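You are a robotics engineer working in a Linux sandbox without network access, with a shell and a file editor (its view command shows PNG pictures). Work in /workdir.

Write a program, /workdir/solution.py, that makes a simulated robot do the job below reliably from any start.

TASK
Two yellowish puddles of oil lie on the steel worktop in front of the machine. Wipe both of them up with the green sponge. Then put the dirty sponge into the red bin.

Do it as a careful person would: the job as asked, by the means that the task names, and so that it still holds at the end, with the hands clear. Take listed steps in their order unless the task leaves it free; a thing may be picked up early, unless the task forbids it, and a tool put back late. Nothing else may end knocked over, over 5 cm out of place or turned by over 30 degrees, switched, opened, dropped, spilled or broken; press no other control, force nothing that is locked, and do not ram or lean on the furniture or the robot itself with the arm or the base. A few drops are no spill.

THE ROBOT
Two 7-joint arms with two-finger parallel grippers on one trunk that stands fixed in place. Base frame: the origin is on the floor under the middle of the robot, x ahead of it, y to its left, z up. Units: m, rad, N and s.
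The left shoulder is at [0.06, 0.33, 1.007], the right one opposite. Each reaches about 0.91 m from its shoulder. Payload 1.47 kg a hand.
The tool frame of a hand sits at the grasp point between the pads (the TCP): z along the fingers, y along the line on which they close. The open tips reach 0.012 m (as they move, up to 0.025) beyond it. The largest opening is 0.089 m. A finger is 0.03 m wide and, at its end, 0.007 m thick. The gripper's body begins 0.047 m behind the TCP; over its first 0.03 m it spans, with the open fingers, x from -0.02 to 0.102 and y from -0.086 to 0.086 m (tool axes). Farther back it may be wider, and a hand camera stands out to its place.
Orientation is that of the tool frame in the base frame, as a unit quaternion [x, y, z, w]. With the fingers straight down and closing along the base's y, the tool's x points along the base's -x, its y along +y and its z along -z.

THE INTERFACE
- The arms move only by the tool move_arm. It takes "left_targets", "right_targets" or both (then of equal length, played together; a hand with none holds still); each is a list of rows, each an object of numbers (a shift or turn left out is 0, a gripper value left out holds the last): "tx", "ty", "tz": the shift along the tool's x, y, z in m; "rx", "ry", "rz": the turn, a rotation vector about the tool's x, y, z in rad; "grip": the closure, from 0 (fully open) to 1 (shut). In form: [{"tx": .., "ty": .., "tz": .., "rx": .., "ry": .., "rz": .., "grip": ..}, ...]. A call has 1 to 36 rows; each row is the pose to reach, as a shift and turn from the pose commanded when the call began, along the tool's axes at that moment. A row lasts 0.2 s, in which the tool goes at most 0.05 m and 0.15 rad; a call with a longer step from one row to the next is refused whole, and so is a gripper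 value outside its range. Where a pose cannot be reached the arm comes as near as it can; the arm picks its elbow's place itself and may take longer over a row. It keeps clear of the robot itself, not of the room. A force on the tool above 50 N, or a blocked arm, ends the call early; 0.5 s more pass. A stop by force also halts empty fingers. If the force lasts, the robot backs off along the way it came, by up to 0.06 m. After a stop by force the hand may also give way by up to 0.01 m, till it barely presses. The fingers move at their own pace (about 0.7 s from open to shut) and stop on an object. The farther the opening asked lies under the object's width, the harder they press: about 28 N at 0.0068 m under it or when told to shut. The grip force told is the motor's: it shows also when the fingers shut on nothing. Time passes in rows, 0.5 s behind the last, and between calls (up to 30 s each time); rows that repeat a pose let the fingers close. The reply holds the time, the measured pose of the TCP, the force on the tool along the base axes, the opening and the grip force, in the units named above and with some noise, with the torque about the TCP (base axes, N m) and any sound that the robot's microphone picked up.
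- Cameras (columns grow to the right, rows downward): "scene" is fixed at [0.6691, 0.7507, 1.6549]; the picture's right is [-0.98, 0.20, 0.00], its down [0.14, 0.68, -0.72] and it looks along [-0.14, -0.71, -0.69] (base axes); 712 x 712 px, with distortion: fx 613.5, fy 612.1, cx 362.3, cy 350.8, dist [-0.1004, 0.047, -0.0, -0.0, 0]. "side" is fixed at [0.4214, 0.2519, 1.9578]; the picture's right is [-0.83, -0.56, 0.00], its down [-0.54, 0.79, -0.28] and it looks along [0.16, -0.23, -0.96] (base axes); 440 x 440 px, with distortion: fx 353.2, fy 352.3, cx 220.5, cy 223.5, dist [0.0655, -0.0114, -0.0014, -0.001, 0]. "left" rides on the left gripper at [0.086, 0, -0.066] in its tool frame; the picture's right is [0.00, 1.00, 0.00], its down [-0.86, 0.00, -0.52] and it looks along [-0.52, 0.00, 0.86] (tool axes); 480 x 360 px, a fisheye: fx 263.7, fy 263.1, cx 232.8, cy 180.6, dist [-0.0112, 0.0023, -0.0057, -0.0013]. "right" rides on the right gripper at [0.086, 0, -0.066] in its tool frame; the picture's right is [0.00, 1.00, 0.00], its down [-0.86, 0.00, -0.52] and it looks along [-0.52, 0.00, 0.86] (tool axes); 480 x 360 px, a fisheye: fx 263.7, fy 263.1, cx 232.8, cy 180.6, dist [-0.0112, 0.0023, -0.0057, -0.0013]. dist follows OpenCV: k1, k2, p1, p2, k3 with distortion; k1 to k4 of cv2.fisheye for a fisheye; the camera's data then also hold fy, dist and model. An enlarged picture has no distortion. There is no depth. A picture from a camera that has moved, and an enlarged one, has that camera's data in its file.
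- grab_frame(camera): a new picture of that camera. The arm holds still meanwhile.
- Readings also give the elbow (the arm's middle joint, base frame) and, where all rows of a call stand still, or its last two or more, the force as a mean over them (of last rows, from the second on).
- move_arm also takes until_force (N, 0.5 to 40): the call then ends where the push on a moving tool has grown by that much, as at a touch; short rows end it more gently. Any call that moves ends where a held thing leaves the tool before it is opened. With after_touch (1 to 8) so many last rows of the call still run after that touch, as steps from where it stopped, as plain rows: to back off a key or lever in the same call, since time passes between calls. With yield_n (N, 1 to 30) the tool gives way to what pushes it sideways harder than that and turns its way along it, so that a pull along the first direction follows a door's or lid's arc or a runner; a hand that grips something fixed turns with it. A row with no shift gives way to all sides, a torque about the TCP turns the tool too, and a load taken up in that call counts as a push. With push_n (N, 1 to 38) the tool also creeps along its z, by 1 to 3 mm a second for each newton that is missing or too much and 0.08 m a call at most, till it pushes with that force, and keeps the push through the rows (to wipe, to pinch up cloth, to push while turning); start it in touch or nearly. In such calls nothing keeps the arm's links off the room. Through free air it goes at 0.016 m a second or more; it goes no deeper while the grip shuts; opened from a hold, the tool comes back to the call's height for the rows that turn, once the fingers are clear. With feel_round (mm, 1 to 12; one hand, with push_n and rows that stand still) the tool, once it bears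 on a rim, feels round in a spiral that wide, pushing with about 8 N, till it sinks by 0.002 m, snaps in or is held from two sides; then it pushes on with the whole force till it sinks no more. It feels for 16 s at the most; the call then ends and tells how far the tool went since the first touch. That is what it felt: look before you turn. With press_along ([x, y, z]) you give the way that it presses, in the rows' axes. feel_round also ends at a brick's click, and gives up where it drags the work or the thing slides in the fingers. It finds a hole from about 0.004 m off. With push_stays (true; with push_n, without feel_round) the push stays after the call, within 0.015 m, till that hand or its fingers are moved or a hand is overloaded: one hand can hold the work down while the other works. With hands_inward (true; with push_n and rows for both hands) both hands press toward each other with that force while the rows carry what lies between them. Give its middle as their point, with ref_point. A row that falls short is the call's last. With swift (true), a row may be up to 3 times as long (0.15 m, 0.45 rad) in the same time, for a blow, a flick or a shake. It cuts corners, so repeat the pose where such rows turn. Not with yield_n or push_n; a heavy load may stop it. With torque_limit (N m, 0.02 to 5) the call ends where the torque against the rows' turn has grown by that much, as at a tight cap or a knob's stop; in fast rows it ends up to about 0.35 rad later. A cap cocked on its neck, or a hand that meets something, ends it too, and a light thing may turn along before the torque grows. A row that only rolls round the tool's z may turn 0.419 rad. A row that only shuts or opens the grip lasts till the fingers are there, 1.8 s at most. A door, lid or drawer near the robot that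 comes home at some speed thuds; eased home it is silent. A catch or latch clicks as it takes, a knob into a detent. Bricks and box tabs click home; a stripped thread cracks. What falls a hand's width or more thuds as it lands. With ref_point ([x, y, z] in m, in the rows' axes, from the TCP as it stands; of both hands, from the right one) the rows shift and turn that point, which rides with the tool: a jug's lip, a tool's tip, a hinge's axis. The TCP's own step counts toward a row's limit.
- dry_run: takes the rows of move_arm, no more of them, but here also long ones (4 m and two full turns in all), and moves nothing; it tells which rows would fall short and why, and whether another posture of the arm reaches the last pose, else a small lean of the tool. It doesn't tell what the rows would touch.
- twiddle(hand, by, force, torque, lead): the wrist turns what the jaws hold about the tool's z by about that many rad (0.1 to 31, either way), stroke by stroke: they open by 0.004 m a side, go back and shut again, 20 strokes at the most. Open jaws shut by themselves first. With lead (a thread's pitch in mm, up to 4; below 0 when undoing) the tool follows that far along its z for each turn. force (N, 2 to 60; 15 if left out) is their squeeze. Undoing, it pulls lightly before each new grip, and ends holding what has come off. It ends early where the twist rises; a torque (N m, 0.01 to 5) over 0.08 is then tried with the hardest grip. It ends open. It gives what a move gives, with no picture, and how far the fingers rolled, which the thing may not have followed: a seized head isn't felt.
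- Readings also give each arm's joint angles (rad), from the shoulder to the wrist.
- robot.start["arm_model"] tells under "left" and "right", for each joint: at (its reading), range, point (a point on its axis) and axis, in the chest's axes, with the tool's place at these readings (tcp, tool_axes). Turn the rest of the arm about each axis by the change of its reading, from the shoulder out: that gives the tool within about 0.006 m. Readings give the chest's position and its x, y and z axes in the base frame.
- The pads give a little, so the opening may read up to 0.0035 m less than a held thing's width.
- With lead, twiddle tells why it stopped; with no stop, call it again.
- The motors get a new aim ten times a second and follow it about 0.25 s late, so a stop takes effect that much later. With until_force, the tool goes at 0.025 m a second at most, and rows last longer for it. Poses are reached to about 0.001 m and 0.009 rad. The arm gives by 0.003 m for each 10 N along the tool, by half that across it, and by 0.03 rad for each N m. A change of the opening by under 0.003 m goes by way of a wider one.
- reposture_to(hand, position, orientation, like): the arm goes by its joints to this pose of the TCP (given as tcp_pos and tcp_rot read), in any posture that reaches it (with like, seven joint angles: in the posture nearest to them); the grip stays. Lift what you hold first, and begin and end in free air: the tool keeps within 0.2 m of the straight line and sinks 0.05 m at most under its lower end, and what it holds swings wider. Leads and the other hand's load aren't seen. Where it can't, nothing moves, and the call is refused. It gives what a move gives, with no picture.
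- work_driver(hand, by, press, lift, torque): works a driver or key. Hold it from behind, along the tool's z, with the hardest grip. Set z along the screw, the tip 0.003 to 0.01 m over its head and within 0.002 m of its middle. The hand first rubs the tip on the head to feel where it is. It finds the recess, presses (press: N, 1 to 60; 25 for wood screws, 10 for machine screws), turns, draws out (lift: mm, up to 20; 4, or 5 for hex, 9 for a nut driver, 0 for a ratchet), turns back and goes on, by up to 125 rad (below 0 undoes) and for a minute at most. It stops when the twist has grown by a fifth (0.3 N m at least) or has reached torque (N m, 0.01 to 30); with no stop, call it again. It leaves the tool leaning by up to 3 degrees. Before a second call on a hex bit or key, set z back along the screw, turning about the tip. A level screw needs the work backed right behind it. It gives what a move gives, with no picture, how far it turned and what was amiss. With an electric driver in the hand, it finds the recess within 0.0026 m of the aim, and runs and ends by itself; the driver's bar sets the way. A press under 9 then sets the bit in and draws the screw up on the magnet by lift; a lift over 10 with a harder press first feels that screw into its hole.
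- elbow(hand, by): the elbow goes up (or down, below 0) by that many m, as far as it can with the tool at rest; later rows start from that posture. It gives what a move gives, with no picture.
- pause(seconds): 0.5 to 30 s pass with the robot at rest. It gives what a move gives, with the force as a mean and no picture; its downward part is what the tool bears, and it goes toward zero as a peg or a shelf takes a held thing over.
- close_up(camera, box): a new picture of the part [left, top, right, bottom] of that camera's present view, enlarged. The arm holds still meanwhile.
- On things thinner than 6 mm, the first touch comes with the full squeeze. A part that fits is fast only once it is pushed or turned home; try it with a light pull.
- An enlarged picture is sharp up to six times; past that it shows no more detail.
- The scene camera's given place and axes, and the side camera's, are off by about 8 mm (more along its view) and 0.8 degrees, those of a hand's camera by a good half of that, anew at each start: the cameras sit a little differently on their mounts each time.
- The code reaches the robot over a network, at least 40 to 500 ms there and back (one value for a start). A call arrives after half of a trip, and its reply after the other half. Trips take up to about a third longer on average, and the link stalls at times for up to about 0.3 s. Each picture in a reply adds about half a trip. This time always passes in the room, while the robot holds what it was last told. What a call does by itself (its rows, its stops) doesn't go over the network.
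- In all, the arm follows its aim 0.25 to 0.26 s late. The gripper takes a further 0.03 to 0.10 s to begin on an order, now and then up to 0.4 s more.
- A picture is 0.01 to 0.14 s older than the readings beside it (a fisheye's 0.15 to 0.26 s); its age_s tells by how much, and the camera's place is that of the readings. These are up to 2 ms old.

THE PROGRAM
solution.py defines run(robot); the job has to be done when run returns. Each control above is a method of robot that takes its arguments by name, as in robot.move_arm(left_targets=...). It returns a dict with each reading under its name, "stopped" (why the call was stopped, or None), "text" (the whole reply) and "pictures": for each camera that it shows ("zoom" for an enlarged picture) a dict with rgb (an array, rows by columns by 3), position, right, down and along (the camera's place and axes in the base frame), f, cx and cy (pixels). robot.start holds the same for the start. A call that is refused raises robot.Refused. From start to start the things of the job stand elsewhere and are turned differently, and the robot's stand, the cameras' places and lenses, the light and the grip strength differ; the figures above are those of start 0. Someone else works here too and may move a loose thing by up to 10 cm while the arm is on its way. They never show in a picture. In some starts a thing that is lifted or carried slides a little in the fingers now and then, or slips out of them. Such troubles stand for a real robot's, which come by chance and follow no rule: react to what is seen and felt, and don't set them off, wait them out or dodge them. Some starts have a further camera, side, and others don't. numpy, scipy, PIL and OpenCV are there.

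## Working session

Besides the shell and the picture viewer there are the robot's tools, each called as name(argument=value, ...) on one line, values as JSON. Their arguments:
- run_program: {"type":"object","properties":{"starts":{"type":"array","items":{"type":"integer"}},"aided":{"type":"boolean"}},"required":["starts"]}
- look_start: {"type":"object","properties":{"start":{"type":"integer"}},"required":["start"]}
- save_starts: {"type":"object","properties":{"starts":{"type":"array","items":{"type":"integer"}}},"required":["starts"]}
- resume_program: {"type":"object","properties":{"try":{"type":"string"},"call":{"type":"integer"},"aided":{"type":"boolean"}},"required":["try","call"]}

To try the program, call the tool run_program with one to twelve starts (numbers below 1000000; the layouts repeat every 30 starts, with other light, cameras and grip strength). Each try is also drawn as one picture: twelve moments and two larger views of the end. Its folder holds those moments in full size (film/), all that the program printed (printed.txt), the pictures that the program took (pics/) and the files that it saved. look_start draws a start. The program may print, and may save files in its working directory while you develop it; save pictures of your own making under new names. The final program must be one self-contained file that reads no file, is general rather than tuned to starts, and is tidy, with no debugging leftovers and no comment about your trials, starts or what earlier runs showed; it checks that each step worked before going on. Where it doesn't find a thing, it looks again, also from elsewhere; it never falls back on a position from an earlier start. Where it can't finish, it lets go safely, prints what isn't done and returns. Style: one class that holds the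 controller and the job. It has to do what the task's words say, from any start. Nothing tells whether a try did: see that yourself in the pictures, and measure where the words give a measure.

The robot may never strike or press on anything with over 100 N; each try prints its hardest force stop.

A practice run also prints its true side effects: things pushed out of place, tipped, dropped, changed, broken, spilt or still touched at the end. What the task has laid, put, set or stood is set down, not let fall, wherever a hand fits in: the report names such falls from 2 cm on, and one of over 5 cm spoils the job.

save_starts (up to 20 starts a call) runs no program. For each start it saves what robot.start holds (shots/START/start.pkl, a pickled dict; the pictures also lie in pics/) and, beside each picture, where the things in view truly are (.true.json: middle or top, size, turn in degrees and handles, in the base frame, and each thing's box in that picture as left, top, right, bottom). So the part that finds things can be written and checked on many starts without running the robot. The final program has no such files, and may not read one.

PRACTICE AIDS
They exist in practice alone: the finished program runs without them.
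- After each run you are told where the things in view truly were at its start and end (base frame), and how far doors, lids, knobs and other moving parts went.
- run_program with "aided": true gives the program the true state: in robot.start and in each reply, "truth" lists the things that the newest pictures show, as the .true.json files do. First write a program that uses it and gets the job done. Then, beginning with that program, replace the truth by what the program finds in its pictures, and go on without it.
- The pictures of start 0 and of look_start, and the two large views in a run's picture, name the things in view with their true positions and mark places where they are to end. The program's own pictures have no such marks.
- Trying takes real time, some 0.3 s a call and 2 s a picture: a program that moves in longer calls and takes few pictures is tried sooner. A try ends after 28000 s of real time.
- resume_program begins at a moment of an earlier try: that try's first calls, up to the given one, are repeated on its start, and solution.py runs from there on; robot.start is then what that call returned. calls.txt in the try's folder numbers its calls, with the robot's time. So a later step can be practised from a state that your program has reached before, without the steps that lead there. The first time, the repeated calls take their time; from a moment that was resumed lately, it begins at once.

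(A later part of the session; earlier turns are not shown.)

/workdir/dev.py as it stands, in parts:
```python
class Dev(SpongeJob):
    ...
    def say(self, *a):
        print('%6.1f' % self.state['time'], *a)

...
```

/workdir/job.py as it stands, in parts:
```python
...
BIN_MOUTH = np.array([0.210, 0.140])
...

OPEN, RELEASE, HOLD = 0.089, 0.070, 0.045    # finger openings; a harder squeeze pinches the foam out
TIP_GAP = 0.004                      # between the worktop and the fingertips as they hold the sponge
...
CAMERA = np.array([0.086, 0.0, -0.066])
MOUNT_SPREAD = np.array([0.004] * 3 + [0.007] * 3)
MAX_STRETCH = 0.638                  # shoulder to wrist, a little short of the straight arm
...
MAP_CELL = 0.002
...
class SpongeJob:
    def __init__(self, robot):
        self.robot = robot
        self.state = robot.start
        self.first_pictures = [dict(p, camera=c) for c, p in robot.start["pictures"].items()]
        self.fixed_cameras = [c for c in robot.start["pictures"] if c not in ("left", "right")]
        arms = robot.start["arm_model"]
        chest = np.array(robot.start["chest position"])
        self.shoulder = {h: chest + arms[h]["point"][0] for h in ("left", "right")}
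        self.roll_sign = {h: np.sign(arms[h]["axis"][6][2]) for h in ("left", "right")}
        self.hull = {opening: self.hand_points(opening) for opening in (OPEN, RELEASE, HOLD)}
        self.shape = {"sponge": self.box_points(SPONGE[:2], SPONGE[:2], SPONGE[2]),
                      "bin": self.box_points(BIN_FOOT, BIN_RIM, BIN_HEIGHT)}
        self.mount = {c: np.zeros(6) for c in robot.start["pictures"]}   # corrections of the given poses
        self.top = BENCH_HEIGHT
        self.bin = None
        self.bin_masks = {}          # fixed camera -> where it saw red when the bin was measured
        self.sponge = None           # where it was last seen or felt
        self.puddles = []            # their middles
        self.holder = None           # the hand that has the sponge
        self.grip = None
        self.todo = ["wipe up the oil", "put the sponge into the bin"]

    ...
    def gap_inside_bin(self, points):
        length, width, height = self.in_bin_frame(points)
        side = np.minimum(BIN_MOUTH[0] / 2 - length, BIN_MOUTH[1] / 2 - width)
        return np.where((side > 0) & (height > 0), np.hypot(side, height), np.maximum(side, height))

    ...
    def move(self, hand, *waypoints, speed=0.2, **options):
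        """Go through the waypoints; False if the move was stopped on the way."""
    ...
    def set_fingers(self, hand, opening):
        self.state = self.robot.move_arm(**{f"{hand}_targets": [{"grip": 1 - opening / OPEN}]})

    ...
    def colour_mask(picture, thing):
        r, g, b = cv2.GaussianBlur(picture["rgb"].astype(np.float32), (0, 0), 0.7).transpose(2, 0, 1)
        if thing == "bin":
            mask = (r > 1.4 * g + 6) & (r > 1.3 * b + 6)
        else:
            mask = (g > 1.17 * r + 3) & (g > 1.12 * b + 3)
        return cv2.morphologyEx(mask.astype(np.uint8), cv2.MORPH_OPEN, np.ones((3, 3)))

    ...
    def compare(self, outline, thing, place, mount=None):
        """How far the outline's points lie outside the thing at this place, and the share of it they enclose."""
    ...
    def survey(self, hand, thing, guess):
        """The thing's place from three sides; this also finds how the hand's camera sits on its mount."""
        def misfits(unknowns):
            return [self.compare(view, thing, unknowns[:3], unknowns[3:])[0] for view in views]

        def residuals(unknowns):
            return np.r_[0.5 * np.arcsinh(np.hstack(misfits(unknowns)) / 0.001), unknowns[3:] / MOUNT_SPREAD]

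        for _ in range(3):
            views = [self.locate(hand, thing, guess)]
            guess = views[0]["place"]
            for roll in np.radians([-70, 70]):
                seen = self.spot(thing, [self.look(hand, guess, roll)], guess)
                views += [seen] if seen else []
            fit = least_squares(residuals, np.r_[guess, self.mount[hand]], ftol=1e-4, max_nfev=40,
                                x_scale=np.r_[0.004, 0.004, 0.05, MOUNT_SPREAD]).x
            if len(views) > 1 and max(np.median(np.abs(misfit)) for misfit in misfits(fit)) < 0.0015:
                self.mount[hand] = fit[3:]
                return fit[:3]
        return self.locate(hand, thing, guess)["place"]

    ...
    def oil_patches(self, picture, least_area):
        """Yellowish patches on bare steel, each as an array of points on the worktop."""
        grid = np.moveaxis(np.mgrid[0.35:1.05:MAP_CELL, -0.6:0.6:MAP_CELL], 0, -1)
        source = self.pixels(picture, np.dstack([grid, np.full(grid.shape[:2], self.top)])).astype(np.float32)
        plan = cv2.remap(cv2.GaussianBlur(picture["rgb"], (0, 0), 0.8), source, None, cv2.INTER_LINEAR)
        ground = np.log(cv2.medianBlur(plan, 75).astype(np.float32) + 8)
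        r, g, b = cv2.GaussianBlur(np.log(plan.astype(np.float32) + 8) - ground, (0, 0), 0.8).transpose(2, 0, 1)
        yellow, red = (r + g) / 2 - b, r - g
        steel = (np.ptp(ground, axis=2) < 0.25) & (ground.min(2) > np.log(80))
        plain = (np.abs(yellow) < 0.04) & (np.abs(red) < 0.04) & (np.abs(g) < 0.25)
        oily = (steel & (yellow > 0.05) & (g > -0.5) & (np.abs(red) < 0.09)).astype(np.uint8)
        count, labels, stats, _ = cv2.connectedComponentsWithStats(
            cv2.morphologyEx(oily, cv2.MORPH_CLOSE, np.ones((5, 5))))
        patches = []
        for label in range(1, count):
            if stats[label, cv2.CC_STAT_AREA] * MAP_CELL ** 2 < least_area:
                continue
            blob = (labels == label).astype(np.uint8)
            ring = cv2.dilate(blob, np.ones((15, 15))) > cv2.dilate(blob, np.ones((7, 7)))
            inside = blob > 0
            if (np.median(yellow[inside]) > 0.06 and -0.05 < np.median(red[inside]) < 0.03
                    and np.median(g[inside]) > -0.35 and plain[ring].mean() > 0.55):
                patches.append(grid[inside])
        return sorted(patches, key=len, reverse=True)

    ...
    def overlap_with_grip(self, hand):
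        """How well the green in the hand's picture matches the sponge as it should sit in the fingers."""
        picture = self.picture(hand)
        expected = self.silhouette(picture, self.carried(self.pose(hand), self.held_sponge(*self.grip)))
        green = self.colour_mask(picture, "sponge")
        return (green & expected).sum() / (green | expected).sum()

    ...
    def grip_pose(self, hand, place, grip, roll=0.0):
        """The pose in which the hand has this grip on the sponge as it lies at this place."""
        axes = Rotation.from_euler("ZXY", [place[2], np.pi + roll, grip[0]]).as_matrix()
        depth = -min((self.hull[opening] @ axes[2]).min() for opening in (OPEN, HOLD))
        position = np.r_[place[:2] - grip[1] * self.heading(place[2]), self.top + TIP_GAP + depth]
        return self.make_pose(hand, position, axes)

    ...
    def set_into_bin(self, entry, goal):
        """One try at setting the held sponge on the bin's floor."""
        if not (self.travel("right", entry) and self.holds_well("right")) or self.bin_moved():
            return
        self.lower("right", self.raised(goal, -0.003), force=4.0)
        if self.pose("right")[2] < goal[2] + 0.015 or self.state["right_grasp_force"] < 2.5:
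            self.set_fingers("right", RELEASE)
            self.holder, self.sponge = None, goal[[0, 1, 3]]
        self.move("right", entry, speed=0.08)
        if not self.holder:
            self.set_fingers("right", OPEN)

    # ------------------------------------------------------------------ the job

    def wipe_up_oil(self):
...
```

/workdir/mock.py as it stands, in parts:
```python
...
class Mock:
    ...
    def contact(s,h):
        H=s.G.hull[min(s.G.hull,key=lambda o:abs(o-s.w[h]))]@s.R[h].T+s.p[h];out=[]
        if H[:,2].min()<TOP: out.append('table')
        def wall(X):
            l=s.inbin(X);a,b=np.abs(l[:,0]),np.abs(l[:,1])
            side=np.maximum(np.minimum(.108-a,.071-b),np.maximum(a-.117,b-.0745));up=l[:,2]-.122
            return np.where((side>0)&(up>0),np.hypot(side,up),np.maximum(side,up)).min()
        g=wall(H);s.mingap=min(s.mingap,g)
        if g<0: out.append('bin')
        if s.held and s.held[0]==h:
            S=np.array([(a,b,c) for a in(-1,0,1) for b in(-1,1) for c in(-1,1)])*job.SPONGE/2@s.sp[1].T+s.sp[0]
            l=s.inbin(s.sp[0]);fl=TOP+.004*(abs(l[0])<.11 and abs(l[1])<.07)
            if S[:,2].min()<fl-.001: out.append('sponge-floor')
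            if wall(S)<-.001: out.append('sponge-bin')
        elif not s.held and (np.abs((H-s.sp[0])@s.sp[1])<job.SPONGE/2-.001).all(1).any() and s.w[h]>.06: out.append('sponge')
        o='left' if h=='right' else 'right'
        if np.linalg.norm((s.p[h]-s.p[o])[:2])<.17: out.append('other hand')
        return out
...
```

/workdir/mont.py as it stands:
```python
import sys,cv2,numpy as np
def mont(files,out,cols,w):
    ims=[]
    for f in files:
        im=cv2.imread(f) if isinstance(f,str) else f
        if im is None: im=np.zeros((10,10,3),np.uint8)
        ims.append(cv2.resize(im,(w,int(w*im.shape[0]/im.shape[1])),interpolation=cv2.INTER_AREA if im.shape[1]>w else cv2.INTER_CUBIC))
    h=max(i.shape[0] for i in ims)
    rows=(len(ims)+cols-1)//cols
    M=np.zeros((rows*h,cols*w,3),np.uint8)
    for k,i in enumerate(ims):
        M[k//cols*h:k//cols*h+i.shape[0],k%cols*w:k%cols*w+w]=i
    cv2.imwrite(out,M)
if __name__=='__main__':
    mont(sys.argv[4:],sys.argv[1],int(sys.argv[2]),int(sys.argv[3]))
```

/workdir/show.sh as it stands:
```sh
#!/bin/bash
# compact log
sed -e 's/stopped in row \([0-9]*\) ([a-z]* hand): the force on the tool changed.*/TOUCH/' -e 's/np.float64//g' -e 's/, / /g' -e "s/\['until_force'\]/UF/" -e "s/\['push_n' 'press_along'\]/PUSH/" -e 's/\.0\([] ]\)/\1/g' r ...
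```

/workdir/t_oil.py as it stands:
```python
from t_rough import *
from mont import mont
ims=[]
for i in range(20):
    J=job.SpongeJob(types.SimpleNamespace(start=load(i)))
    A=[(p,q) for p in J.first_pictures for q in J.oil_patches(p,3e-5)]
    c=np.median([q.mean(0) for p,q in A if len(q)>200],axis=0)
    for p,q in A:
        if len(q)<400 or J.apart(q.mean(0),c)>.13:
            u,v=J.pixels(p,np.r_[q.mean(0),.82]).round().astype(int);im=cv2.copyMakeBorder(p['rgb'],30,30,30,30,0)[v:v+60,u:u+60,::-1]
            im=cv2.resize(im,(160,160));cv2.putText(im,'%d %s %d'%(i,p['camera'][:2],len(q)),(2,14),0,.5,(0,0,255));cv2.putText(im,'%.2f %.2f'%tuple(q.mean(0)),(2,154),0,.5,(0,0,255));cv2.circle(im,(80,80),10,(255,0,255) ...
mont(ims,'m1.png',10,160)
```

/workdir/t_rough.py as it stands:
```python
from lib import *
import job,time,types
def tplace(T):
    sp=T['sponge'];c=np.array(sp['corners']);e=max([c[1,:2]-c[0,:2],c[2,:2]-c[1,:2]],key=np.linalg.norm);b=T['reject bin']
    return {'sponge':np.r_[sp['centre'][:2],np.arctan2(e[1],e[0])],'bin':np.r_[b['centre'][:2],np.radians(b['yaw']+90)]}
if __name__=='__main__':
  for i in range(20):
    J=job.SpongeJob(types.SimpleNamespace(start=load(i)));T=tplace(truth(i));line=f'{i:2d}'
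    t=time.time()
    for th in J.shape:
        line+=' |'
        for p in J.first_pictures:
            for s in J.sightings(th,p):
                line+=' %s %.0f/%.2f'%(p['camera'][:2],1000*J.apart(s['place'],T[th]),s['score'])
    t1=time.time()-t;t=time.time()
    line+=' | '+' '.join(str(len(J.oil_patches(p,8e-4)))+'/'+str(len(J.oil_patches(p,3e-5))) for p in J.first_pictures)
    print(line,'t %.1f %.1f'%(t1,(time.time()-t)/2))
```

View /workdir/m1.png

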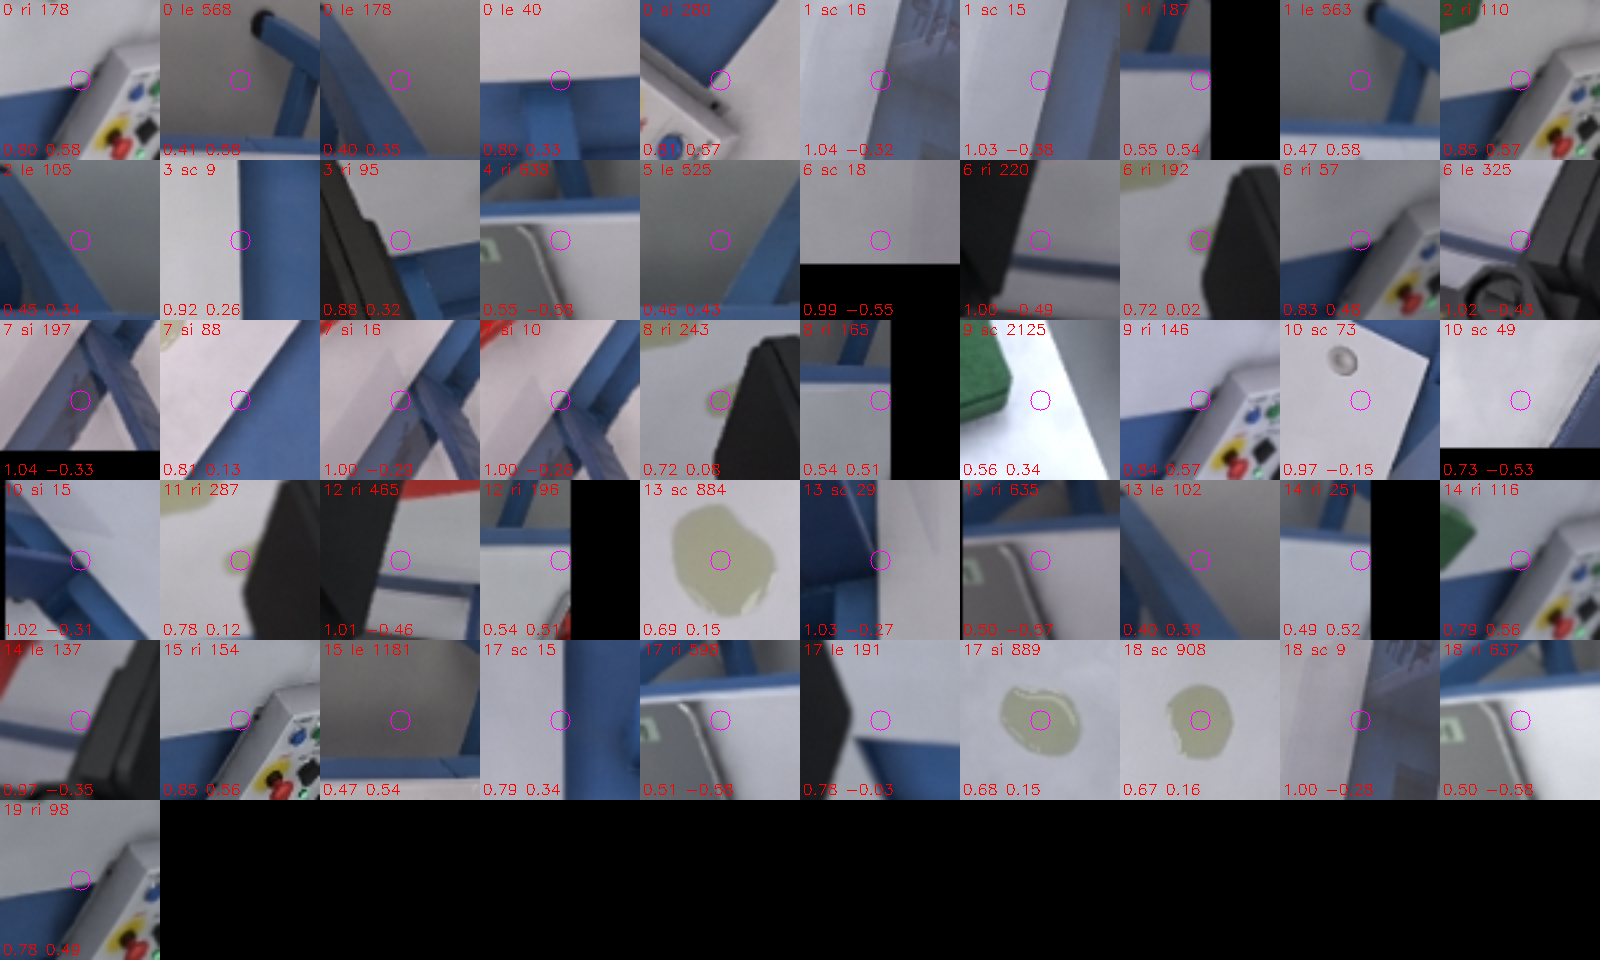

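```bash
cd /workdir; python3 - <<'E'
s=open('job.py').read()
def rep(a,b,n=1):
    global s
    assert s.count(a)>=1,a
    s=s.replace(a,b)
old=s[s.index('        ground = np.log(cv2.medianBlur'):s.index('        return sorted(patches, key=len')]
new='''        tints = np.array([[0.5, 0.5, -1], [1, -1, 0], [0, 1, 0]]).T   # log colour -> yellowness, redness, brightness
        colour = cv2.GaussianBlur(np.log(plan + 8.0), (0, 0), 0.8) @ tints
        ground = np.log(cv2.medianBlur(plan, 75) + 8.0)
        yellow, red, bright = np.moveaxis(colour - ground @ tints, -1, 0)
        steel = (np.ptp(ground, axis=2) < 0.25) & (ground.min(2) > np.log(80))
        plain = (np.abs(yellow) < 0.04) & (np.abs(red) < 0.04) & (np.abs(bright) < 0.25)
        oily = (steel & (yellow > 0.05) & (bright > -0.5) & (np.abs(red) < 0.09)).astype(np.uint8)
        count, labels, stats, _ = cv2.connectedComponentsWithStats(
            cv2.morphologyEx(oily, cv2.MORPH_CLOSE, np.ones((5, 5))))
        patches = []
        for label in range(1, count):
            if stats[label, cv2.CC_STAT_AREA] * MAP_CELL ** 2 < least_area:
                continue
            blob = (labels == label).astype(np.uint8)
            ring = cv2.dilate(blob, np.ones((15, 15))) > cv2.dilate(blob, np.ones((7, 7)))
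            if plain[ring].mean() > 0.55:
                contrast = np.median(colour[blob > 0], axis=0) - np.median(colour[ring & plain], axis=0)
                if np.all((contrast > [0.055, -0.06, -0.4]) & (contrast < [0.4, 0.03, -0.01])):
                    patches.append(grid[blob > 0])
'''
rep(old,new)
rep('OPEN, RELEASE, HOLD = 0.089, 0.070, 0.045    # finger','OPEN, HOLD = 0.089, 0.045            # finger')
rep('(OPEN, RELEASE, HOLD)','(OPEN, HOLD)')
rep('''            self.set_fingers("right", RELEASE)
            self.holder, self.sponge = None, goal[[0, 1, 3]]
        self.move("right", entry, speed=0.08)
        if not self.holder:
            self.set_fingers("right", OPEN)
''','''            self.set_fingers("right", OPEN)
            self.holder, self.sponge = None, goal[[0, 1, 3]]
        self.move("right", entry, speed=0.08)
''')
rep('''            return [self.compare(view, thing, unknowns[:3], unknowns[3:])[0] for view in views]
''','''            place, mount, edge_shift = unknowns[:3], unknowns[3:9], unknowns[9]
            return [self.compare(view, thing, place, mount)[0] + edge_shift for view in views]
''')
rep('unknowns[3:] / MOUNT_SPREAD]','unknowns[3:] / FIT_SPREAD[3:]]')
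rep('''np.r_[guess, self.mount[hand]], ftol=1e-4, max_nfev=40,
                                x_scale=np.r_[0.004, 0.004, 0.05, MOUNT_SPREAD]).x''','''np.r_[guess, self.mount[hand], 0], x_scale=FIT_SPREAD,
                                ftol=1e-4, max_nfev=40).x''')
rep('self.mount[hand] = fit[3:]','self.mount[hand] = fit[3:9]')
rep('MOUNT_SPREAD = np.array([0.004] * 3 + [0.007] * 3)','''# How far a survey's unknowns may be off: the thing's place, the camera's shift and turn, the colour edge.
FIT_SPREAD = np.array([0.004, 0.004, 0.05] + [0.004] * 3 + [0.007] * 3 + [0.002])''')
rep('''        green = self.colour_mask(picture, "sponge")
        return (green & expected).sum() / (green | expected).sum()''','''        green = self.colour_mask(picture, "sponge") & cv2.dilate(expected, np.ones((61, 61)))
        return (green & expected).sum() / (green | expected).sum()''')
rep('''        side = np.minimum(BIN_MOUTH[0] / 2 - length, BIN_MOUTH[1] / 2 - width)
''','''        side = np.minimum(BIN_MOUTH[0] / 2 - length, BIN_MOUTH[1] / 2 - width + 0.03 * np.minimum(height, 0))
''')
open('job.py','w').write(s)
E
sed -i 's/g=wall(H)/g=wall(H)/' mock.py; python3 t_oil.py; python3 t_rough.py | sed 's/.*|//' | tr '\n' ';'; python3 mock.py "range(20)" | grep -v ^Done | cut -c1-220
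```

```text
 2/2 2/2 2/2 2/2 t 0.2 0.3; 2/2 2/2 2/2 2/2 t 0.3 0.3; 2/2 2/2 2/2 2/2 t 0.3 0.3; 2/2 2/2 2/2 2/2 t 0.3 0.3; 2/2 2/2 2/2 2/2 t 0.2 0.3; 2/2 2/2 2/2 2/2 t 0.2 0.3; 2/2 1/2 2/2 2/2 t 0.2 0.3; 2/2 2/2 2/2 2/2 t 0.2 0.3; 2/2 2/2 2/2 2/2 t 0.2 0.3; 2/2 2/2 2/2 2/2 t 0.2 0.3; 2/2 2/2 2/2 2/2 t 0.2 0.3; 2/2 2/2 2/2 2/2 t 0.2 0.3; 2/2 2/2 2/2 2/2 t 0.2 0.3; 2/2 2/2 2/2 2/2 t 0.2 0.3; 2/2 2/2 2/2 2/2 t 0.3 0.3; 2/2 2/2 2/2 2/2 t 0.2 0.3; 2/2 2/2 2/2 2/2 t 0.3 0.3; 2/2 2/2 2/2 2/2 t 0.4 0.3; 2/2 2/2 2/2 2/2 t 0.2 0.3; 2/2 2/2 2/2 2/2 t 0.2 0.3;0 OK  t 165 calls 51 pics 28 cpu 5 gap 0.006 binerr 0.3 ['grip left y -0.8 mm, 0 deg', 'grip right y 0.4 mm, 0 deg'] 
1 OK  t 166 calls 51 pics 28 cpu 4 gap 0.007 binerr 0.0 ['grip left y -1.6 mm, 0 deg', 'grip right y -0.4 mm, 0 deg'] 
2 OK  t 165 calls 51 pics 28 cpu 5 gap 0.006 binerr 0.3 ['grip left y 0.2 mm, 0 deg', 'grip right y 0.3 mm, 1 deg', 'release drop 0.020 in bin'] 
3 OK  t 190 calls 62 pics 31 cpu 5 gap 0.006 binerr 0.3 ['grip left y -2.6 mm, 0 deg', 'grip left y 1.4 mm, 0 deg', 'grip right y 0.3 mm, 0 deg'] 
4 OK  t 168 calls 51 pics 28 cpu 5 gap 0.006 binerr 0.1 ['grip left y -1.0 mm, 0 deg', 'grip right y -0.1 mm, 0 deg'] 
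5 OK  t 165 calls 51 pics 28 cpu 5 gap 0.008 binerr 0.3 ['grip left y 1.0 mm, 0 deg', 'grip right y -0.1 mm, 0 deg'] 
Not done: find the second puddle
6 OK  t 146 calls 48 pics 28 cpu 4 gap 0.006 binerr 0.1 ['grip left y -0.2 mm, 0 deg', 'grip right y 0.0 mm, 0 deg'] 
7 OK  t 165 calls 51 pics 28 cpu 5 gap 0.007 binerr 0.2 ['grip left y 0.7 mm, 0 deg', 'grip right y -0.0 mm, 0 deg'] 
8 OK  t 166 calls 51 pics 28 cpu 5 gap 0.006 binerr 0.5 ['grip left y -0.4 mm, 0 deg', 'grip right y -0.1 mm, 1 deg'] 
9 OK  t 166 calls 51 pics 28 cpu 5 gap 0.007 binerr 0.3 ['grip left y 0.2 mm, 0 deg', 'grip right y -0.0 mm, 0 deg'] 
10 OK  t 166 calls 51 pics 28 cpu 5 gap 0.006 binerr 0.1 ['grip left y 1.1 mm, 0 deg', 'grip right y 0.0 mm, 0 deg'] 
11 OK  t 168 calls 51 pics 28 cpu 4 gap 0.006 binerr 0.1 ['grip left y 0.9 mm, 0 deg', 'grip right y -0.6 mm, 0 deg'] 
12 OK  t 162 calls 51 pics 28 cpu 4 gap 0.006 binerr 0.2 ['grip left y -0.1 mm, 1 deg', 'grip right y 0.1 mm, 0 deg'] 
13 OK  t 168 calls 51 pics 28 cpu 4 gap 0.006 binerr 0.1 ['grip left y 0.1 mm, 0 deg', 'grip right y 1.0 mm, 0 deg'] 
14 OK  t 164 calls 51 pics 28 cpu 4 gap 0.007 binerr 0.2 ['grip left y 1.1 mm, 0 deg', 'grip right y 0.1 mm, 0 deg'] 
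15 OK  t 167 calls 51 pics 28 cpu 4 gap 0.007 binerr 0.1 ['grip left y 0.2 mm, 0 deg', 'grip right y 0.2 mm, 0 deg'] 
16 OK  t 166 calls 52 pics 29 cpu 5 gap 0.006 binerr 0.1 ['grip left y 1.2 mm, 0 deg', 'grip right y -0.2 mm, 0 deg'] 
17 OK  t 162 calls 51 pics 28 cpu 5 gap 0.006 binerr 0.1 ['grip left y -0.5 mm, 0 deg', 'grip right y -0.3 mm, 0 deg'] 
18 OK  t 164 calls 51 pics 28 cpu 4 gap 0.004 binerr 0.3 ['grip left y -0.4 mm, 0 deg', 'grip right y 0.4 mm, 0 deg'] 
19 OK  t 162 calls 51 pics 28 cpu 5 gap 0.006 binerr 0.0 ['grip left y -0.3 mm, 0 deg', 'grip right y 0.0 mm, 0 deg'] 
```

View /workdir/m1.png

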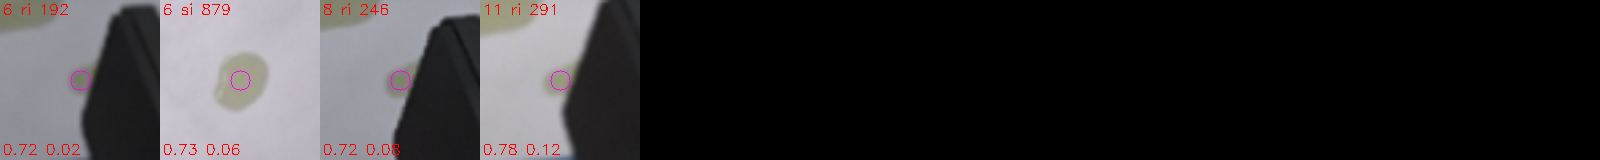

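```bash
cd /workdir; sed -i 's/self.say(.PLAN., np.round(g, 3), e.round(3), p.round(3))/self.say("PLAN", np.round(g, 3), p.round(3), self.info[0])/' dev.py
python3 - <<'E'
s=open('dev.py').read()
s=s.replace("""        print('%6.1f' % self.state['time'], *a)""","""        with open('log.txt', 'a') as f: print('%6.1f' % self.state['time'], *a, file=f)""")
open('dev.py','w').write(s)
E
sed -i 's#runs/$1/printed.txt#$(find runs/$1 -name log.txt)#' show.sh; cat job.py dev.py > solution.py
```

```text
(no output)
```

run_program(starts=[1,2,3,4,5,6,7,8,9,10,11,12], aided=true)

```text
start 1: the program ran to its end; ended at 165 s after 84 calls; force stops 0; side effects: none; picture: runs/007_start1/film.png
truly, at the start (base frame, m): sponge middle [0.806, 0.347, 0.836]; reject bin middle [0.831, -0.226, 0.882], turned 180.0 degrees
truly, at the end (base frame, m): sponge middle [0.831, -0.241, 0.84]; reject bin middle [0.831, -0.226, 0.882], turned 180.0 degrees
truly, parts that move: gauge plunger slides from 0 (shut) to 45 (open) mm: -0 at the start, -0 to -0 on the way, -0 at the end; outfeed guard slides from 0 (shut) to 380 (open) mm: 0 at the start, 0 to 0 on the way, 0 at the end; reset button slides from 0 (shut) to 4 (open) mm: -0 at the start, -0 to -0 on the way, -0 at the end; emergency stop button slides from 0 (shut) to 8 (open) mm: 0 at the start, 0 to 0 on the way, 0 at the end; cycle button slides from 0 (shut) to 4 (open) mm: -0 at the start, -0 to -0 on the way, -0 at the end; fill button slides from 0 (shut) to 4 (open) mm: -0 at the start, -0 to -0 on the way, -0 at the end; dose dial turns from 0 (shut) to 90 (open) degrees: 0 at the start, 0 to 0 on the way, 0 at the end; head up button slides from 0 (shut) to 4 (open) mm: -0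 at the start, -0 to -0 on the way, -0 at the end
Done: the oil is wiped up, the sponge is in the bin.

start 2: the program ran to its end; ended at 186 s after 84 calls; force stops 0; side effects: none; picture: runs/007_start2/film.png
truly, at the start (base frame, m): sponge middle [0.661, 0.331, 0.836]; reject bin middle [0.857, -0.267, 0.882], turned -24.0 degrees
truly, at the end (base frame, m): sponge middle [0.851, -0.276, 0.84]; reject bin middle [0.857, -0.267, 0.882], turned -24.0 degrees
truly, parts that move: gauge plunger slides from 0 (shut) to 45 (open) mm: -0 at the start, -0 to -0 on the way, -0 at the end; outfeed guard slides from 0 (shut) to 380 (open) mm: 0 at the start, 0 to 0 on the way, 0 at the end; reset button slides from 0 (shut) to 4 (open) mm: -0 at the start, -0 to -0 on the way, -0 at the end; cycle button slides from 0 (shut) to 4 (open) mm: -0 at the start, -0 to -0 on the way, -0 at the end; emergency stop button slides from 0 (shut) to 8 (open) mm: 0 at the start, 0 to 0 on the way, 0 at the end; fill button slides from 0 (shut) to 4 (open) mm: -0 at the start, -0 to -0 on the way, -0 at the end; dose dial turns from 0 (shut) to 90 (open) degrees: 0 at the start, 0 to 0 on the way, 0 at the end
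Done: the oil is wiped up, the sponge is in the bin.

start 3: the program ran to its end; ended at 84 s after 52 calls; force stops 0; side effects: sponge on the floor; sponge was laid on the spill, not wiped over it; picture: runs/007_start3/film.png
truly, at the start (base frame, m): sponge middle [0.792, 0.484, 0.836]; reject bin middle [0.853, -0.221, 0.882], turned -98.0 degrees
truly, at the end (base frame, m): sponge middle [0.573, 0.195, 0.016]; reject bin middle [0.853, -0.221, 0.882], turned -98.0 degrees
truly, parts that move: gauge plunger slides from 0 (shut) to 45 (open) mm: -0 at the start, -0 to -0 on the way, -0 at the end; outfeed guard slides from 0 (shut) to 380 (open) mm: 0 at the start, 0 to 0 on the way, 0 at the end; reset button slides from 0 (shut) to 4 (open) mm: -0 at the start, -0 to -0 on the way, -0 at the end; cycle button slides from 0 (shut) to 4 (open) mm: -0 at the start, -0 to -0 on the way, -0 at the end; emergency stop button slides from 0 (shut) to 8 (open) mm: 0 at the start, 0 to 0 on the way, 0 at the end; fill button slides from 0 (shut) to 4 (open) mm: -0 at the start, -0 to -0 on the way, -0 at the end; dose dial turns from 0 (shut) to 90 (open) degrees: 0 at the start, 0 to 0 on the way, 0 at the end; head up button slides from 0 (shut) to 4 (open) mm: -0 at the start, -0 to -0 on the way, -0 at the end
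Stopped: the sponge is not to be seen
Not done: wipe up the oil; put the sponge into the bin

start 4: the program ran to its end; ended at 159 s after 84 calls; force stops 0; side effects: none; picture: runs/007_start4/film.png
truly, at the start (base frame, m): sponge middle [0.793, 0.372, 0.836]; reject bin middle [0.715, -0.317, 0.882], turned 114.0 degrees
truly, at the end (base frame, m): sponge middle [0.717, -0.331, 0.84]; reject bin middle [0.715, -0.317, 0.882], turned 114.0 degrees
truly, parts that move: gauge plunger slides from 0 (shut) to 45 (open) mm: -0 at the start, -0 to -0 on the way, -0 at the end; outfeed guard slides from 0 (shut) to 380 (open) mm: 0 at the start, 0 to 0 on the way, 0 at the end; reset button slides from 0 (shut) to 4 (open) mm: -0 at the start, -0 to -0 on the way, -0 at the end; emergency stop button slides from 0 (shut) to 8 (open) mm: 0 at the start, 0 to 0 on the way, 0 at the end; cycle button slides from 0 (shut) to 4 (open) mm: -0 at the start, -0 to -0 on the way, -0 at the end; fill button slides from 0 (shut) to 4 (open) mm: -0 at the start, -0 to -0 on the way, -0 at the end; dose dial turns from 0 (shut) to 90 (open) degrees: 0 at the start, 0 to 0 on the way, 0 at the end; head up button slides from 0 (shut) to 4 (open) mm: -0 at the start, -0 to -0 on the way, -0 at the end
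Done: the oil is wiped up, the sponge is in the bin.

start 5: the program ran to its end; ended at 171 s after 84 calls; force stops 0; side effects: none; picture: runs/007_start5/film.png
truly, at the start (base frame, m): sponge middle [0.781, 0.266, 0.836]; reject bin middle [0.855, -0.314, 0.882], turned 71.0 degrees; red cap middle [0.611, 0.579, 0.83], turned -90.0 degrees; red cap middle [0.611, 0.625, 0.83], turned -90.0 degrees; red cap middle [0.611, 0.671, 0.83], turned -90.0 degrees; cap tray middle [0.635, 0.625, 0.829], turned -90.0 degrees
truly, at the end (base frame, m): sponge middle [0.876, -0.315, 0.84]; reject bin middle [0.855, -0.314, 0.882], turned 71.0 degrees; red cap middle [0.611, 0.579, 0.83], turned -90.0 degrees
truly, parts that move: gauge plunger slides from 0 (shut) to 45 (open) mm: -0 at the start, -0 to -0 on the way, -0 at the end; outfeed guard slides from 0 (shut) to 380 (open) mm: 0 at the start, 0 to 0 on the way, 0 at the end; reset button slides from 0 (shut) to 4 (open) mm: -0 at the start, -0 to -0 on the way, -0 at the end; emergency stop button slides from 0 (shut) to 8 (open) mm: 0 at the start, 0 to 0 on the way, 0 at the end; cycle button slides from 0 (shut) to 4 (open) mm: -0 at the start, -0 to -0 on the way, -0 at the end; fill button slides from 0 (shut) to 4 (open) mm: -0 at the start, -0 to -0 on the way, -0 at the end; dose dial turns from 0 (shut) to 90 (open) degrees: 0 at the start, 0 to 0 on the way, 0 at the end
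Done: the oil is wiped up, the sponge is in the bin.

start 6: the program ran to its end; ended at 168 s after 84 calls; force stops 0; side effects: none; picture: runs/007_start6/film.png
truly, at the start (base frame, m): sponge middle [0.607, 0.342, 0.836]; reject bin middle [0.614, -0.465, 0.882], turned 16.0 degrees
truly, at the end (base frame, m): sponge middle [0.629, -0.464, 0.84]; reject bin middle [0.614, -0.465, 0.882], turned 16.0 degrees; red cap middle [0.611, 0.579, 0.83], turned -90.0 degrees
truly, parts that move: gauge plunger slides from 0 (shut) to 45 (open) mm: -0 at the start, -0 to -0 on the way, -0 at the end; check scale tare button slides from 0 (shut) to 2 (open) mm: -0 at the start, -0 to -0 on the way, -0 at the end; reset button slides from 0 (shut) to 4 (open) mm: -0 at the start, -0 to -0 on the way, -0 at the end; cycle button slides from 0 (shut) to 4 (open) mm: -0 at the start, -0 to -0 on the way, -0 at the end; emergency stop button slides from 0 (shut) to 8 (open) mm: 0 at the start, 0 to 0 on the way, 0 at the end; fill button slides from 0 (shut) to 4 (open) mm: -0 at the start, -0 to -0 on the way, -0 at the end; dose dial turns from 0 (shut) to 90 (open) degrees: 0 at the start, 0 to 0 on the way, 0 at the end; head up button slides from 0 (shut) to 4 (open) mm: -0 at the start, -0 to -0 on the way, -0 at the end
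Done: the oil is wiped up, the sponge is in the bin.

start 7: the program ran to its end; ended at 184 s after 84 calls; force stops 0; side effects: none; picture: runs/007_start7/film.png
truly, at the start (base frame, m): sponge middle [0.528, 0.4, 0.836]; reject bin middle [0.758, -0.188, 0.882], turned -106.0 degrees
truly, at the end (base frame, m): sponge middle [0.778, -0.187, 0.84]; reject bin middle [0.758, -0.188, 0.882], turned -106.0 degrees
truly, parts that move: gauge plunger slides from 0 (shut) to 45 (open) mm: -0 at the start, -0 to -0 on the way, -0 at the end; outfeed guard slides from 0 (shut) to 380 (open) mm: 0 at the start, 0 to 0 on the way, 0 at the end; reset button slides from 0 (shut) to 4 (open) mm: -0 at the start, -0 to -0 on the way, -0 at the end; cycle button slides from 0 (shut) to 4 (open) mm: -0 at the start, -0 to -0 on the way, -0 at the end; emergency stop button slides from 0 (shut) to 8 (open) mm: 0 at the start, 0 to 0 on the way, 0 at the end; fill button slides from 0 (shut) to 4 (open) mm: -0 at the start, -0 to -0 on the way, -0 at the end; dose dial turns from 0 (shut) to 90 (open) degrees: 0 at the start, 0 to 0 on the way, 0 at the end
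Done: the oil is wiped up, the sponge is in the bin.

start 8: the program ran to its end; ended at 170 s after 84 calls; force stops 0; side effects: none; picture: runs/007_start8/film.png
truly, at the start (base frame, m): sponge middle [0.663, 0.304, 0.836]; reject bin middle [0.824, -0.177, 0.882], turned 100.0 degrees
truly, at the end (base frame, m): sponge middle [0.824, -0.174, 0.84]; reject bin middle [0.824, -0.177, 0.883], turned 100.0 degrees
truly, parts that move: gauge plunger slides from 0 (shut) to 45 (open) mm: -0 at the start, -0 to -0 on the way, -0 at the end; outfeed guard slides from 0 (shut) to 380 (open) mm: 0 at the start, 0 to 0 on the way, 0 at the end; reset button slides from 0 (shut) to 4 (open) mm: -0 at the start, -0 to -0 on the way, -0 at the end; cycle button slides from 0 (shut) to 4 (open) mm: -0 at the start, -0 to -0 on the way, -0 at the end; emergency stop button slides from 0 (shut) to 8 (open) mm: 0 at the start, 0 to 0 on the way, 0 at the end; fill button slides from 0 (shut) to 4 (open) mm: -0 at the start, -0 to -0 on the way, -0 at the end; dose dial turns from 0 (shut) to 90 (open) degrees: 0 at the start, 0 to 0 on the way, 0 at the end
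Done: the oil is wiped up, the sponge is in the bin.

start 9: the program ran to its end; ended at 185 s after 84 calls; force stops 0; side effects: none; picture: runs/007_start9/film.png
truly, at the start (base frame, m): sponge middle [0.598, 0.291, 0.836]; reject bin middle [0.838, -0.269, 0.882], turned 77.0 degrees
truly, at the end (base frame, m): sponge middle [0.831, -0.262, 0.84]; reject bin middle [0.838, -0.269, 0.882], turned 77.0 degrees
truly, parts that move: gauge plunger slides from 0 (shut) to 45 (open) mm: -0 at the start, -0 to -0 on the way, -0 at the end; outfeed guard slides from 0 (shut) to 380 (open) mm: 0 at the start, 0 to 0 on the way, 0 at the end; reset button slides from 0 (shut) to 4 (open) mm: -0 at the start, -0 to -0 on the way, -0 at the end; cycle button slides from 0 (shut) to 4 (open) mm: -0 at the start, -0 to -0 on the way, -0 at the end; emergency stop button slides from 0 (shut) to 8 (open) mm: 0 at the start, 0 to 0 on the way, 0 at the end; fill button slides from 0 (shut) to 4 (open) mm: -0 at the start, -0 to -0 on the way, -0 at the end; dose dial turns from 0 (shut) to 90 (open) degrees: 0 at the start, 0 to 0 on the way, 0 at the end; head up button slides from 0 (shut) to 4 (open) mm: -0 at the start, -0 to -0 on the way, -0 at the end
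Done: the oil is wiped up, the sponge is in the bin.

start 10: the program ran to its end; ended at 159 s after 84 calls; force stops 0; side effects: none; picture: runs/007_start10/film.png
truly, at the start (base frame, m): sponge middle [0.572, 0.332, 0.836]; reject bin middle [0.7, -0.252, 0.882], turned -70.0 degrees
truly, at the end (base frame, m): sponge middle [0.705, -0.261, 0.84]; reject bin middle [0.7, -0.252, 0.882], turned -70.0 degrees; red cap middle [0.561, 0.629, 0.83], turned -90.0 degrees
truly, parts that move: gauge plunger slides from 0 (shut) to 45 (open) mm: -0 at the start, -0 to -0 on the way, -0 at the end; outfeed guard slides from 0 (shut) to 380 (open) mm: 0 at the start, 0 to 0 on the way, 0 at the end; reset button slides from 0 (shut) to 4 (open) mm: -0 at the start, -0 to -0 on the way, -0 at the end; cycle button slides from 0 (shut) to 4 (open) mm: -0 at the start, -0 to -0 on the way, -0 at the end; emergency stop button slides from 0 (shut) to 8 (open) mm: 0 at the start, 0 to 0 on the way, 0 at the end; fill button slides from 0 (shut) to 4 (open) mm: -0 at the start, -0 to -0 on the way, -0 at the end; dose dial turns from 0 (shut) to 90 (open) degrees: 0 at the start, 0 to 0 on the way, 0 at the end
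Done: the oil is wiped up, the sponge is in the bin.

start 11: the program ran to its end; ended at 166 s after 84 calls; force stops 0; side effects: none; picture: runs/007_start11/film.png
truly, at the start (base frame, m): sponge middle [0.724, 0.437, 0.836]; reject bin middle [0.731, -0.353, 0.882], turned -51.0 degrees
truly, at the end (base frame, m): sponge middle [0.736, -0.367, 0.84]; reject bin middle [0.731, -0.353, 0.882], turned -51.0 degrees
truly, parts that move: gauge plunger slides from 0 (shut) to 45 (open) mm: -0 at the start, -0 to -0 on the way, -0 at the end; outfeed guard slides from 0 (shut) to 380 (open) mm: 0 at the start, 0 to 0 on the way, 0 at the end; reset button slides from 0 (shut) to 4 (open) mm: -0 at the start, -0 to -0 on the way, -0 at the end; cycle button slides from 0 (shut) to 4 (open) mm: -0 at the start, -0 to -0 on the way, -0 at the end; emergency stop button slides from 0 (shut) to 8 (open) mm: 0 at the start, 0 to 0 on the way, 0 at the end; fill button slides from 0 (shut) to 4 (open) mm: -0 at the start, -0 to -0 on the way, -0 at the end; dose dial turns from 0 (shut) to 90 (open) degrees: 0 at the start, 0 to 0 on the way, 0 at the end; head up button slides from 0 (shut) to 4 (open) mm: -0 at the start, -0 to -0 on the way, -0 at the end
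Done: the oil is wiped up, the sponge is in the bin.

start 12: the program ran to its end; ended at 185 s after 84 calls; force stops 0; side effects: none; picture: runs/007_start12/film.png
truly, at the start (base frame, m): sponge middle [0.731, 0.315, 0.836]; reject bin middle [0.608, -0.326, 0.882], turned 17.0 degrees; red cap middle [0.611, 0.579, 0.83], turned -90.0 degrees; red cap middle [0.611, 0.625, 0.83], turned -90.0 degrees; red cap middle [0.611, 0.671, 0.83], turned -90.0 degrees; cap tray middle [0.635, 0.625, 0.829], turned -90.0 degrees
truly, at the end (base frame, m): sponge middle [0.62, -0.32, 0.84]; reject bin middle [0.608, -0.326, 0.882], turned 17.0 degrees; red cap middle [0.611, 0.579, 0.83], turned -90.0 degrees
truly, parts that move: gauge plunger slides from 0 (shut) to 45 (open) mm: -0 at the start, -0 to -0 on the way, -0 at the end; reset button slides from 0 (shut) to 4 (open) mm: -0 at the start, -0 to -0 on the way, -0 at the end; cycle button slides from 0 (shut) to 4 (open) mm: -0 at the start, -0 to -0 on the way, -0 at the end; emergency stop button slides from 0 (shut) to 8 (open) mm: 0 at the start, 0 to 0 on the way, 0 at the end; fill button slides from 0 (shut) to 4 (open) mm: -0 at the start, -0 to -0 on the way, -0 at the end; dose dial turns from 0 (shut) to 90 (open) degrees: 0 at the start, 0 to 0 on the way, 0 at the end; head up button slides from 0 (shut) to 4 (open) mm: -0 at the start, -0 to -0 on the way, -0 at the end
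Done: the oil is wiped up, the sponge is in the bin.
```

```bash
cd /workdir; ls runs runs/007_start1
```

```text
runs:
002_start0
003_start0
004_start0
004_start19
004_start3
005_start3
006_start3
007_start1
007_start10
007_start11
007_start12
007_start2
007_start3
007_start4
007_start5
007_start6
007_start7
007_start8
007_start9

runs/007_start1:
calls.txt
film
film.png
log.txt
pics
printed.txt
solution.py
```

```bash
cd /workdir; ./show.sh 007_start3 | tail -n +20; cat runs/007_start3/calls.txt | sed -n '22,45p' | tr '\n' ';'
```

```text
  37  move l [0.729 0.503 1.131 0.252 0.457 0.115] off [-0 -1 -1] 0 F [0 -0.7 -0.6] w 0.0888 0  
  37 spot sponge 9 ([0.793 0.483 1.707] (0.7) 'ERR 1.2 -0.5 mm -0.5 deg')
  40.1  move l [0.709 0.52 1.136 -1.044 0.368 -0.295] off [-1 1 1] 0 F [0.1 0.1 -0.3] w 0.0888 0  
  40.1 spot sponge 10 ([0.791 0.483 1.72] (0.73) 'ERR -0.7 -1.3 mm 0.2 deg')
  45.2  move l [0.731 0.417 1.134 1.456 0.221 0.416] off [-0 -1 -1] 0 F [-0.2 0.4 0.6] w 0.0888 0.1  
  45.2 spot sponge 11 ([0.793 0.485 1.705] (0.73) 'ERR 1.2 1.1 mm -0.6 deg')
  45.2 SURVEY sponge [0.792 0.484 1.708] ERR 0.1 0.3 mm -0.5 deg mount [-0.9  0.1  4.   0.4 -1.6  5.6]
  47.4  move l [0.777 0.448 0.939 1.751 0.139 0.409] off [-2 -1 1] 0.01 F [0.7 0 -0.6] w 0.0888 0  
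  47.4 spot sponge 12 ([0.791 0.485 1.69] (0.7) 'ERR -1 1.1 mm -1.5 deg')
  48.8  move l [0.792 0.486 0.891 1.736 0.149 0.41] off [1 1 -1] 0.01 F [0 0.6 -0.3] w 0.0888 0.1  
  51.6  move l [0.792 0.486 0.847 1.726 0.153 0.408] off [1 1 18] 0 F [0.2 0 1.6] w 0.0888 0.2 UF TOUCH
  52.6  move l [0.791 0.486 0.856 1.726 0.154 0.409] off [-0 1 -1] 0 F [1.1 0.2 -1.1] w 0.0888 0  
  54.4  fingers left 0.045 0.0464 6.3 [-1.5 -0.3 3.2] 
  55.8  move l [0.791 0.486 0.89 1.732 0.152 0.403] off [0 1 -1] 0 F [-0.2 -0.1 0.1] w 0.0456 4.9  
  55.8 overlap 0.79 pic 13 [-3.  1.  8.]
  55.8 PICK left False top 0.8198
  59.5  move l [0.724 0.401 0.886 0.106 0.379 0.038] off [-0 0 0] 0 F [0 0.8 -0.2] w 0.0456 5.6  
  61.4  move l [0.724 0.401 0.865 0.108 0.383 0.039] off [-0 0 18] 0 F [-0.2 0.3 1.1] w 0.0461 4.7 UF TOUCH
  62.6  fingers left 0.089 0.0888 0 [0.6 -0.9 0] 
  63.8  move l [0.725 0.4 0.914 0.104 0.381 0.042] off [1 -1 0] 0 F [-0.2 -0.3 -0.4] w 0.0888 0  
  65.9  move l [0.642 0.392 1.132 0.107 0.47 0.049] off [0 -1 0] 0 F [0.2 0.7 -0.5] w 0.0888 0.1  
  65.9 spot sponge 14 None
  65.9 spot sponge 15 ([0.66 0.841 1.79] (0.78) 'ERR 18.9 436.2 mm -87.4 deg')
  69.3  move l [0.598 0.789 1.134 0.706 0.361 0.305] off [1 1 2] 0 F [0.4 -0.8 0] w 0.0888 0.2  
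  69.3 spot sponge 17 None
  72.8  move l [0.579 0.3 1.129 -0.055 0.464 -0.021] off [2 -1 -3] 0.01 F [0 -0.4 0.4] w 0.0888 0  
  72.8 spot sponge 18 None
  75.2  move l [0.582 0.039 1.133 -0.503 0.411 -0.233] off [-6 -1 1] 0.01 F [-0.3 -1.5 -0.6] w 0.0888 0  
  75.2 spot sponge 19 None
  78.3  move l [0.582 0.446 1.133 0.223 0.464 0.105] off [2 1 1] 0.01 F [-0.3 -0.5 0.1] w 0.0888 0.1  
  78.3 spot sponge 20 None
  80.4  move l [0.371 0.396 1.15 -0.002 0.004 -0] off [1 -0 0] 0 F [0.6 -0.6 -1.3] w 0.0888 0.1  
  84.4  move r [0.656 0.057 1.13 0.573 0.397 0.252] off [-0 1 -2] 0 F [0.2 0.2 -0.6] w 0.0889 0.1  
  84.4 oil right 21 [([0.68 0.051] 952) ([0.77 0.152] 883)]
22 45.2 s move_arm;23 45.3 s grab_frame;24 47.4 s move_arm;25 47.5 s grab_frame;26 48.8 s move_arm;27 51.6 s move_arm;28 52.6 s move_arm;29 54.4 s move_arm;30 55.8 s move_arm;31 55.9 s grab_frame;32 59.5 s move_arm;33 61.4 s move_arm;34 62.6 s move_arm;35 63.8 s move_arm;36 65.9 s move_arm;37 66.0 s grab_frame;38 66.1 s grab_frame;39 66.2 s grab_frame;40 69.3 s move_arm;41 69.3 s grab_frame;42 72.8 s move_arm;43 72.8 s grab_frame;44 75.2 s move_arm;45 75.3 s grab_frame;
```

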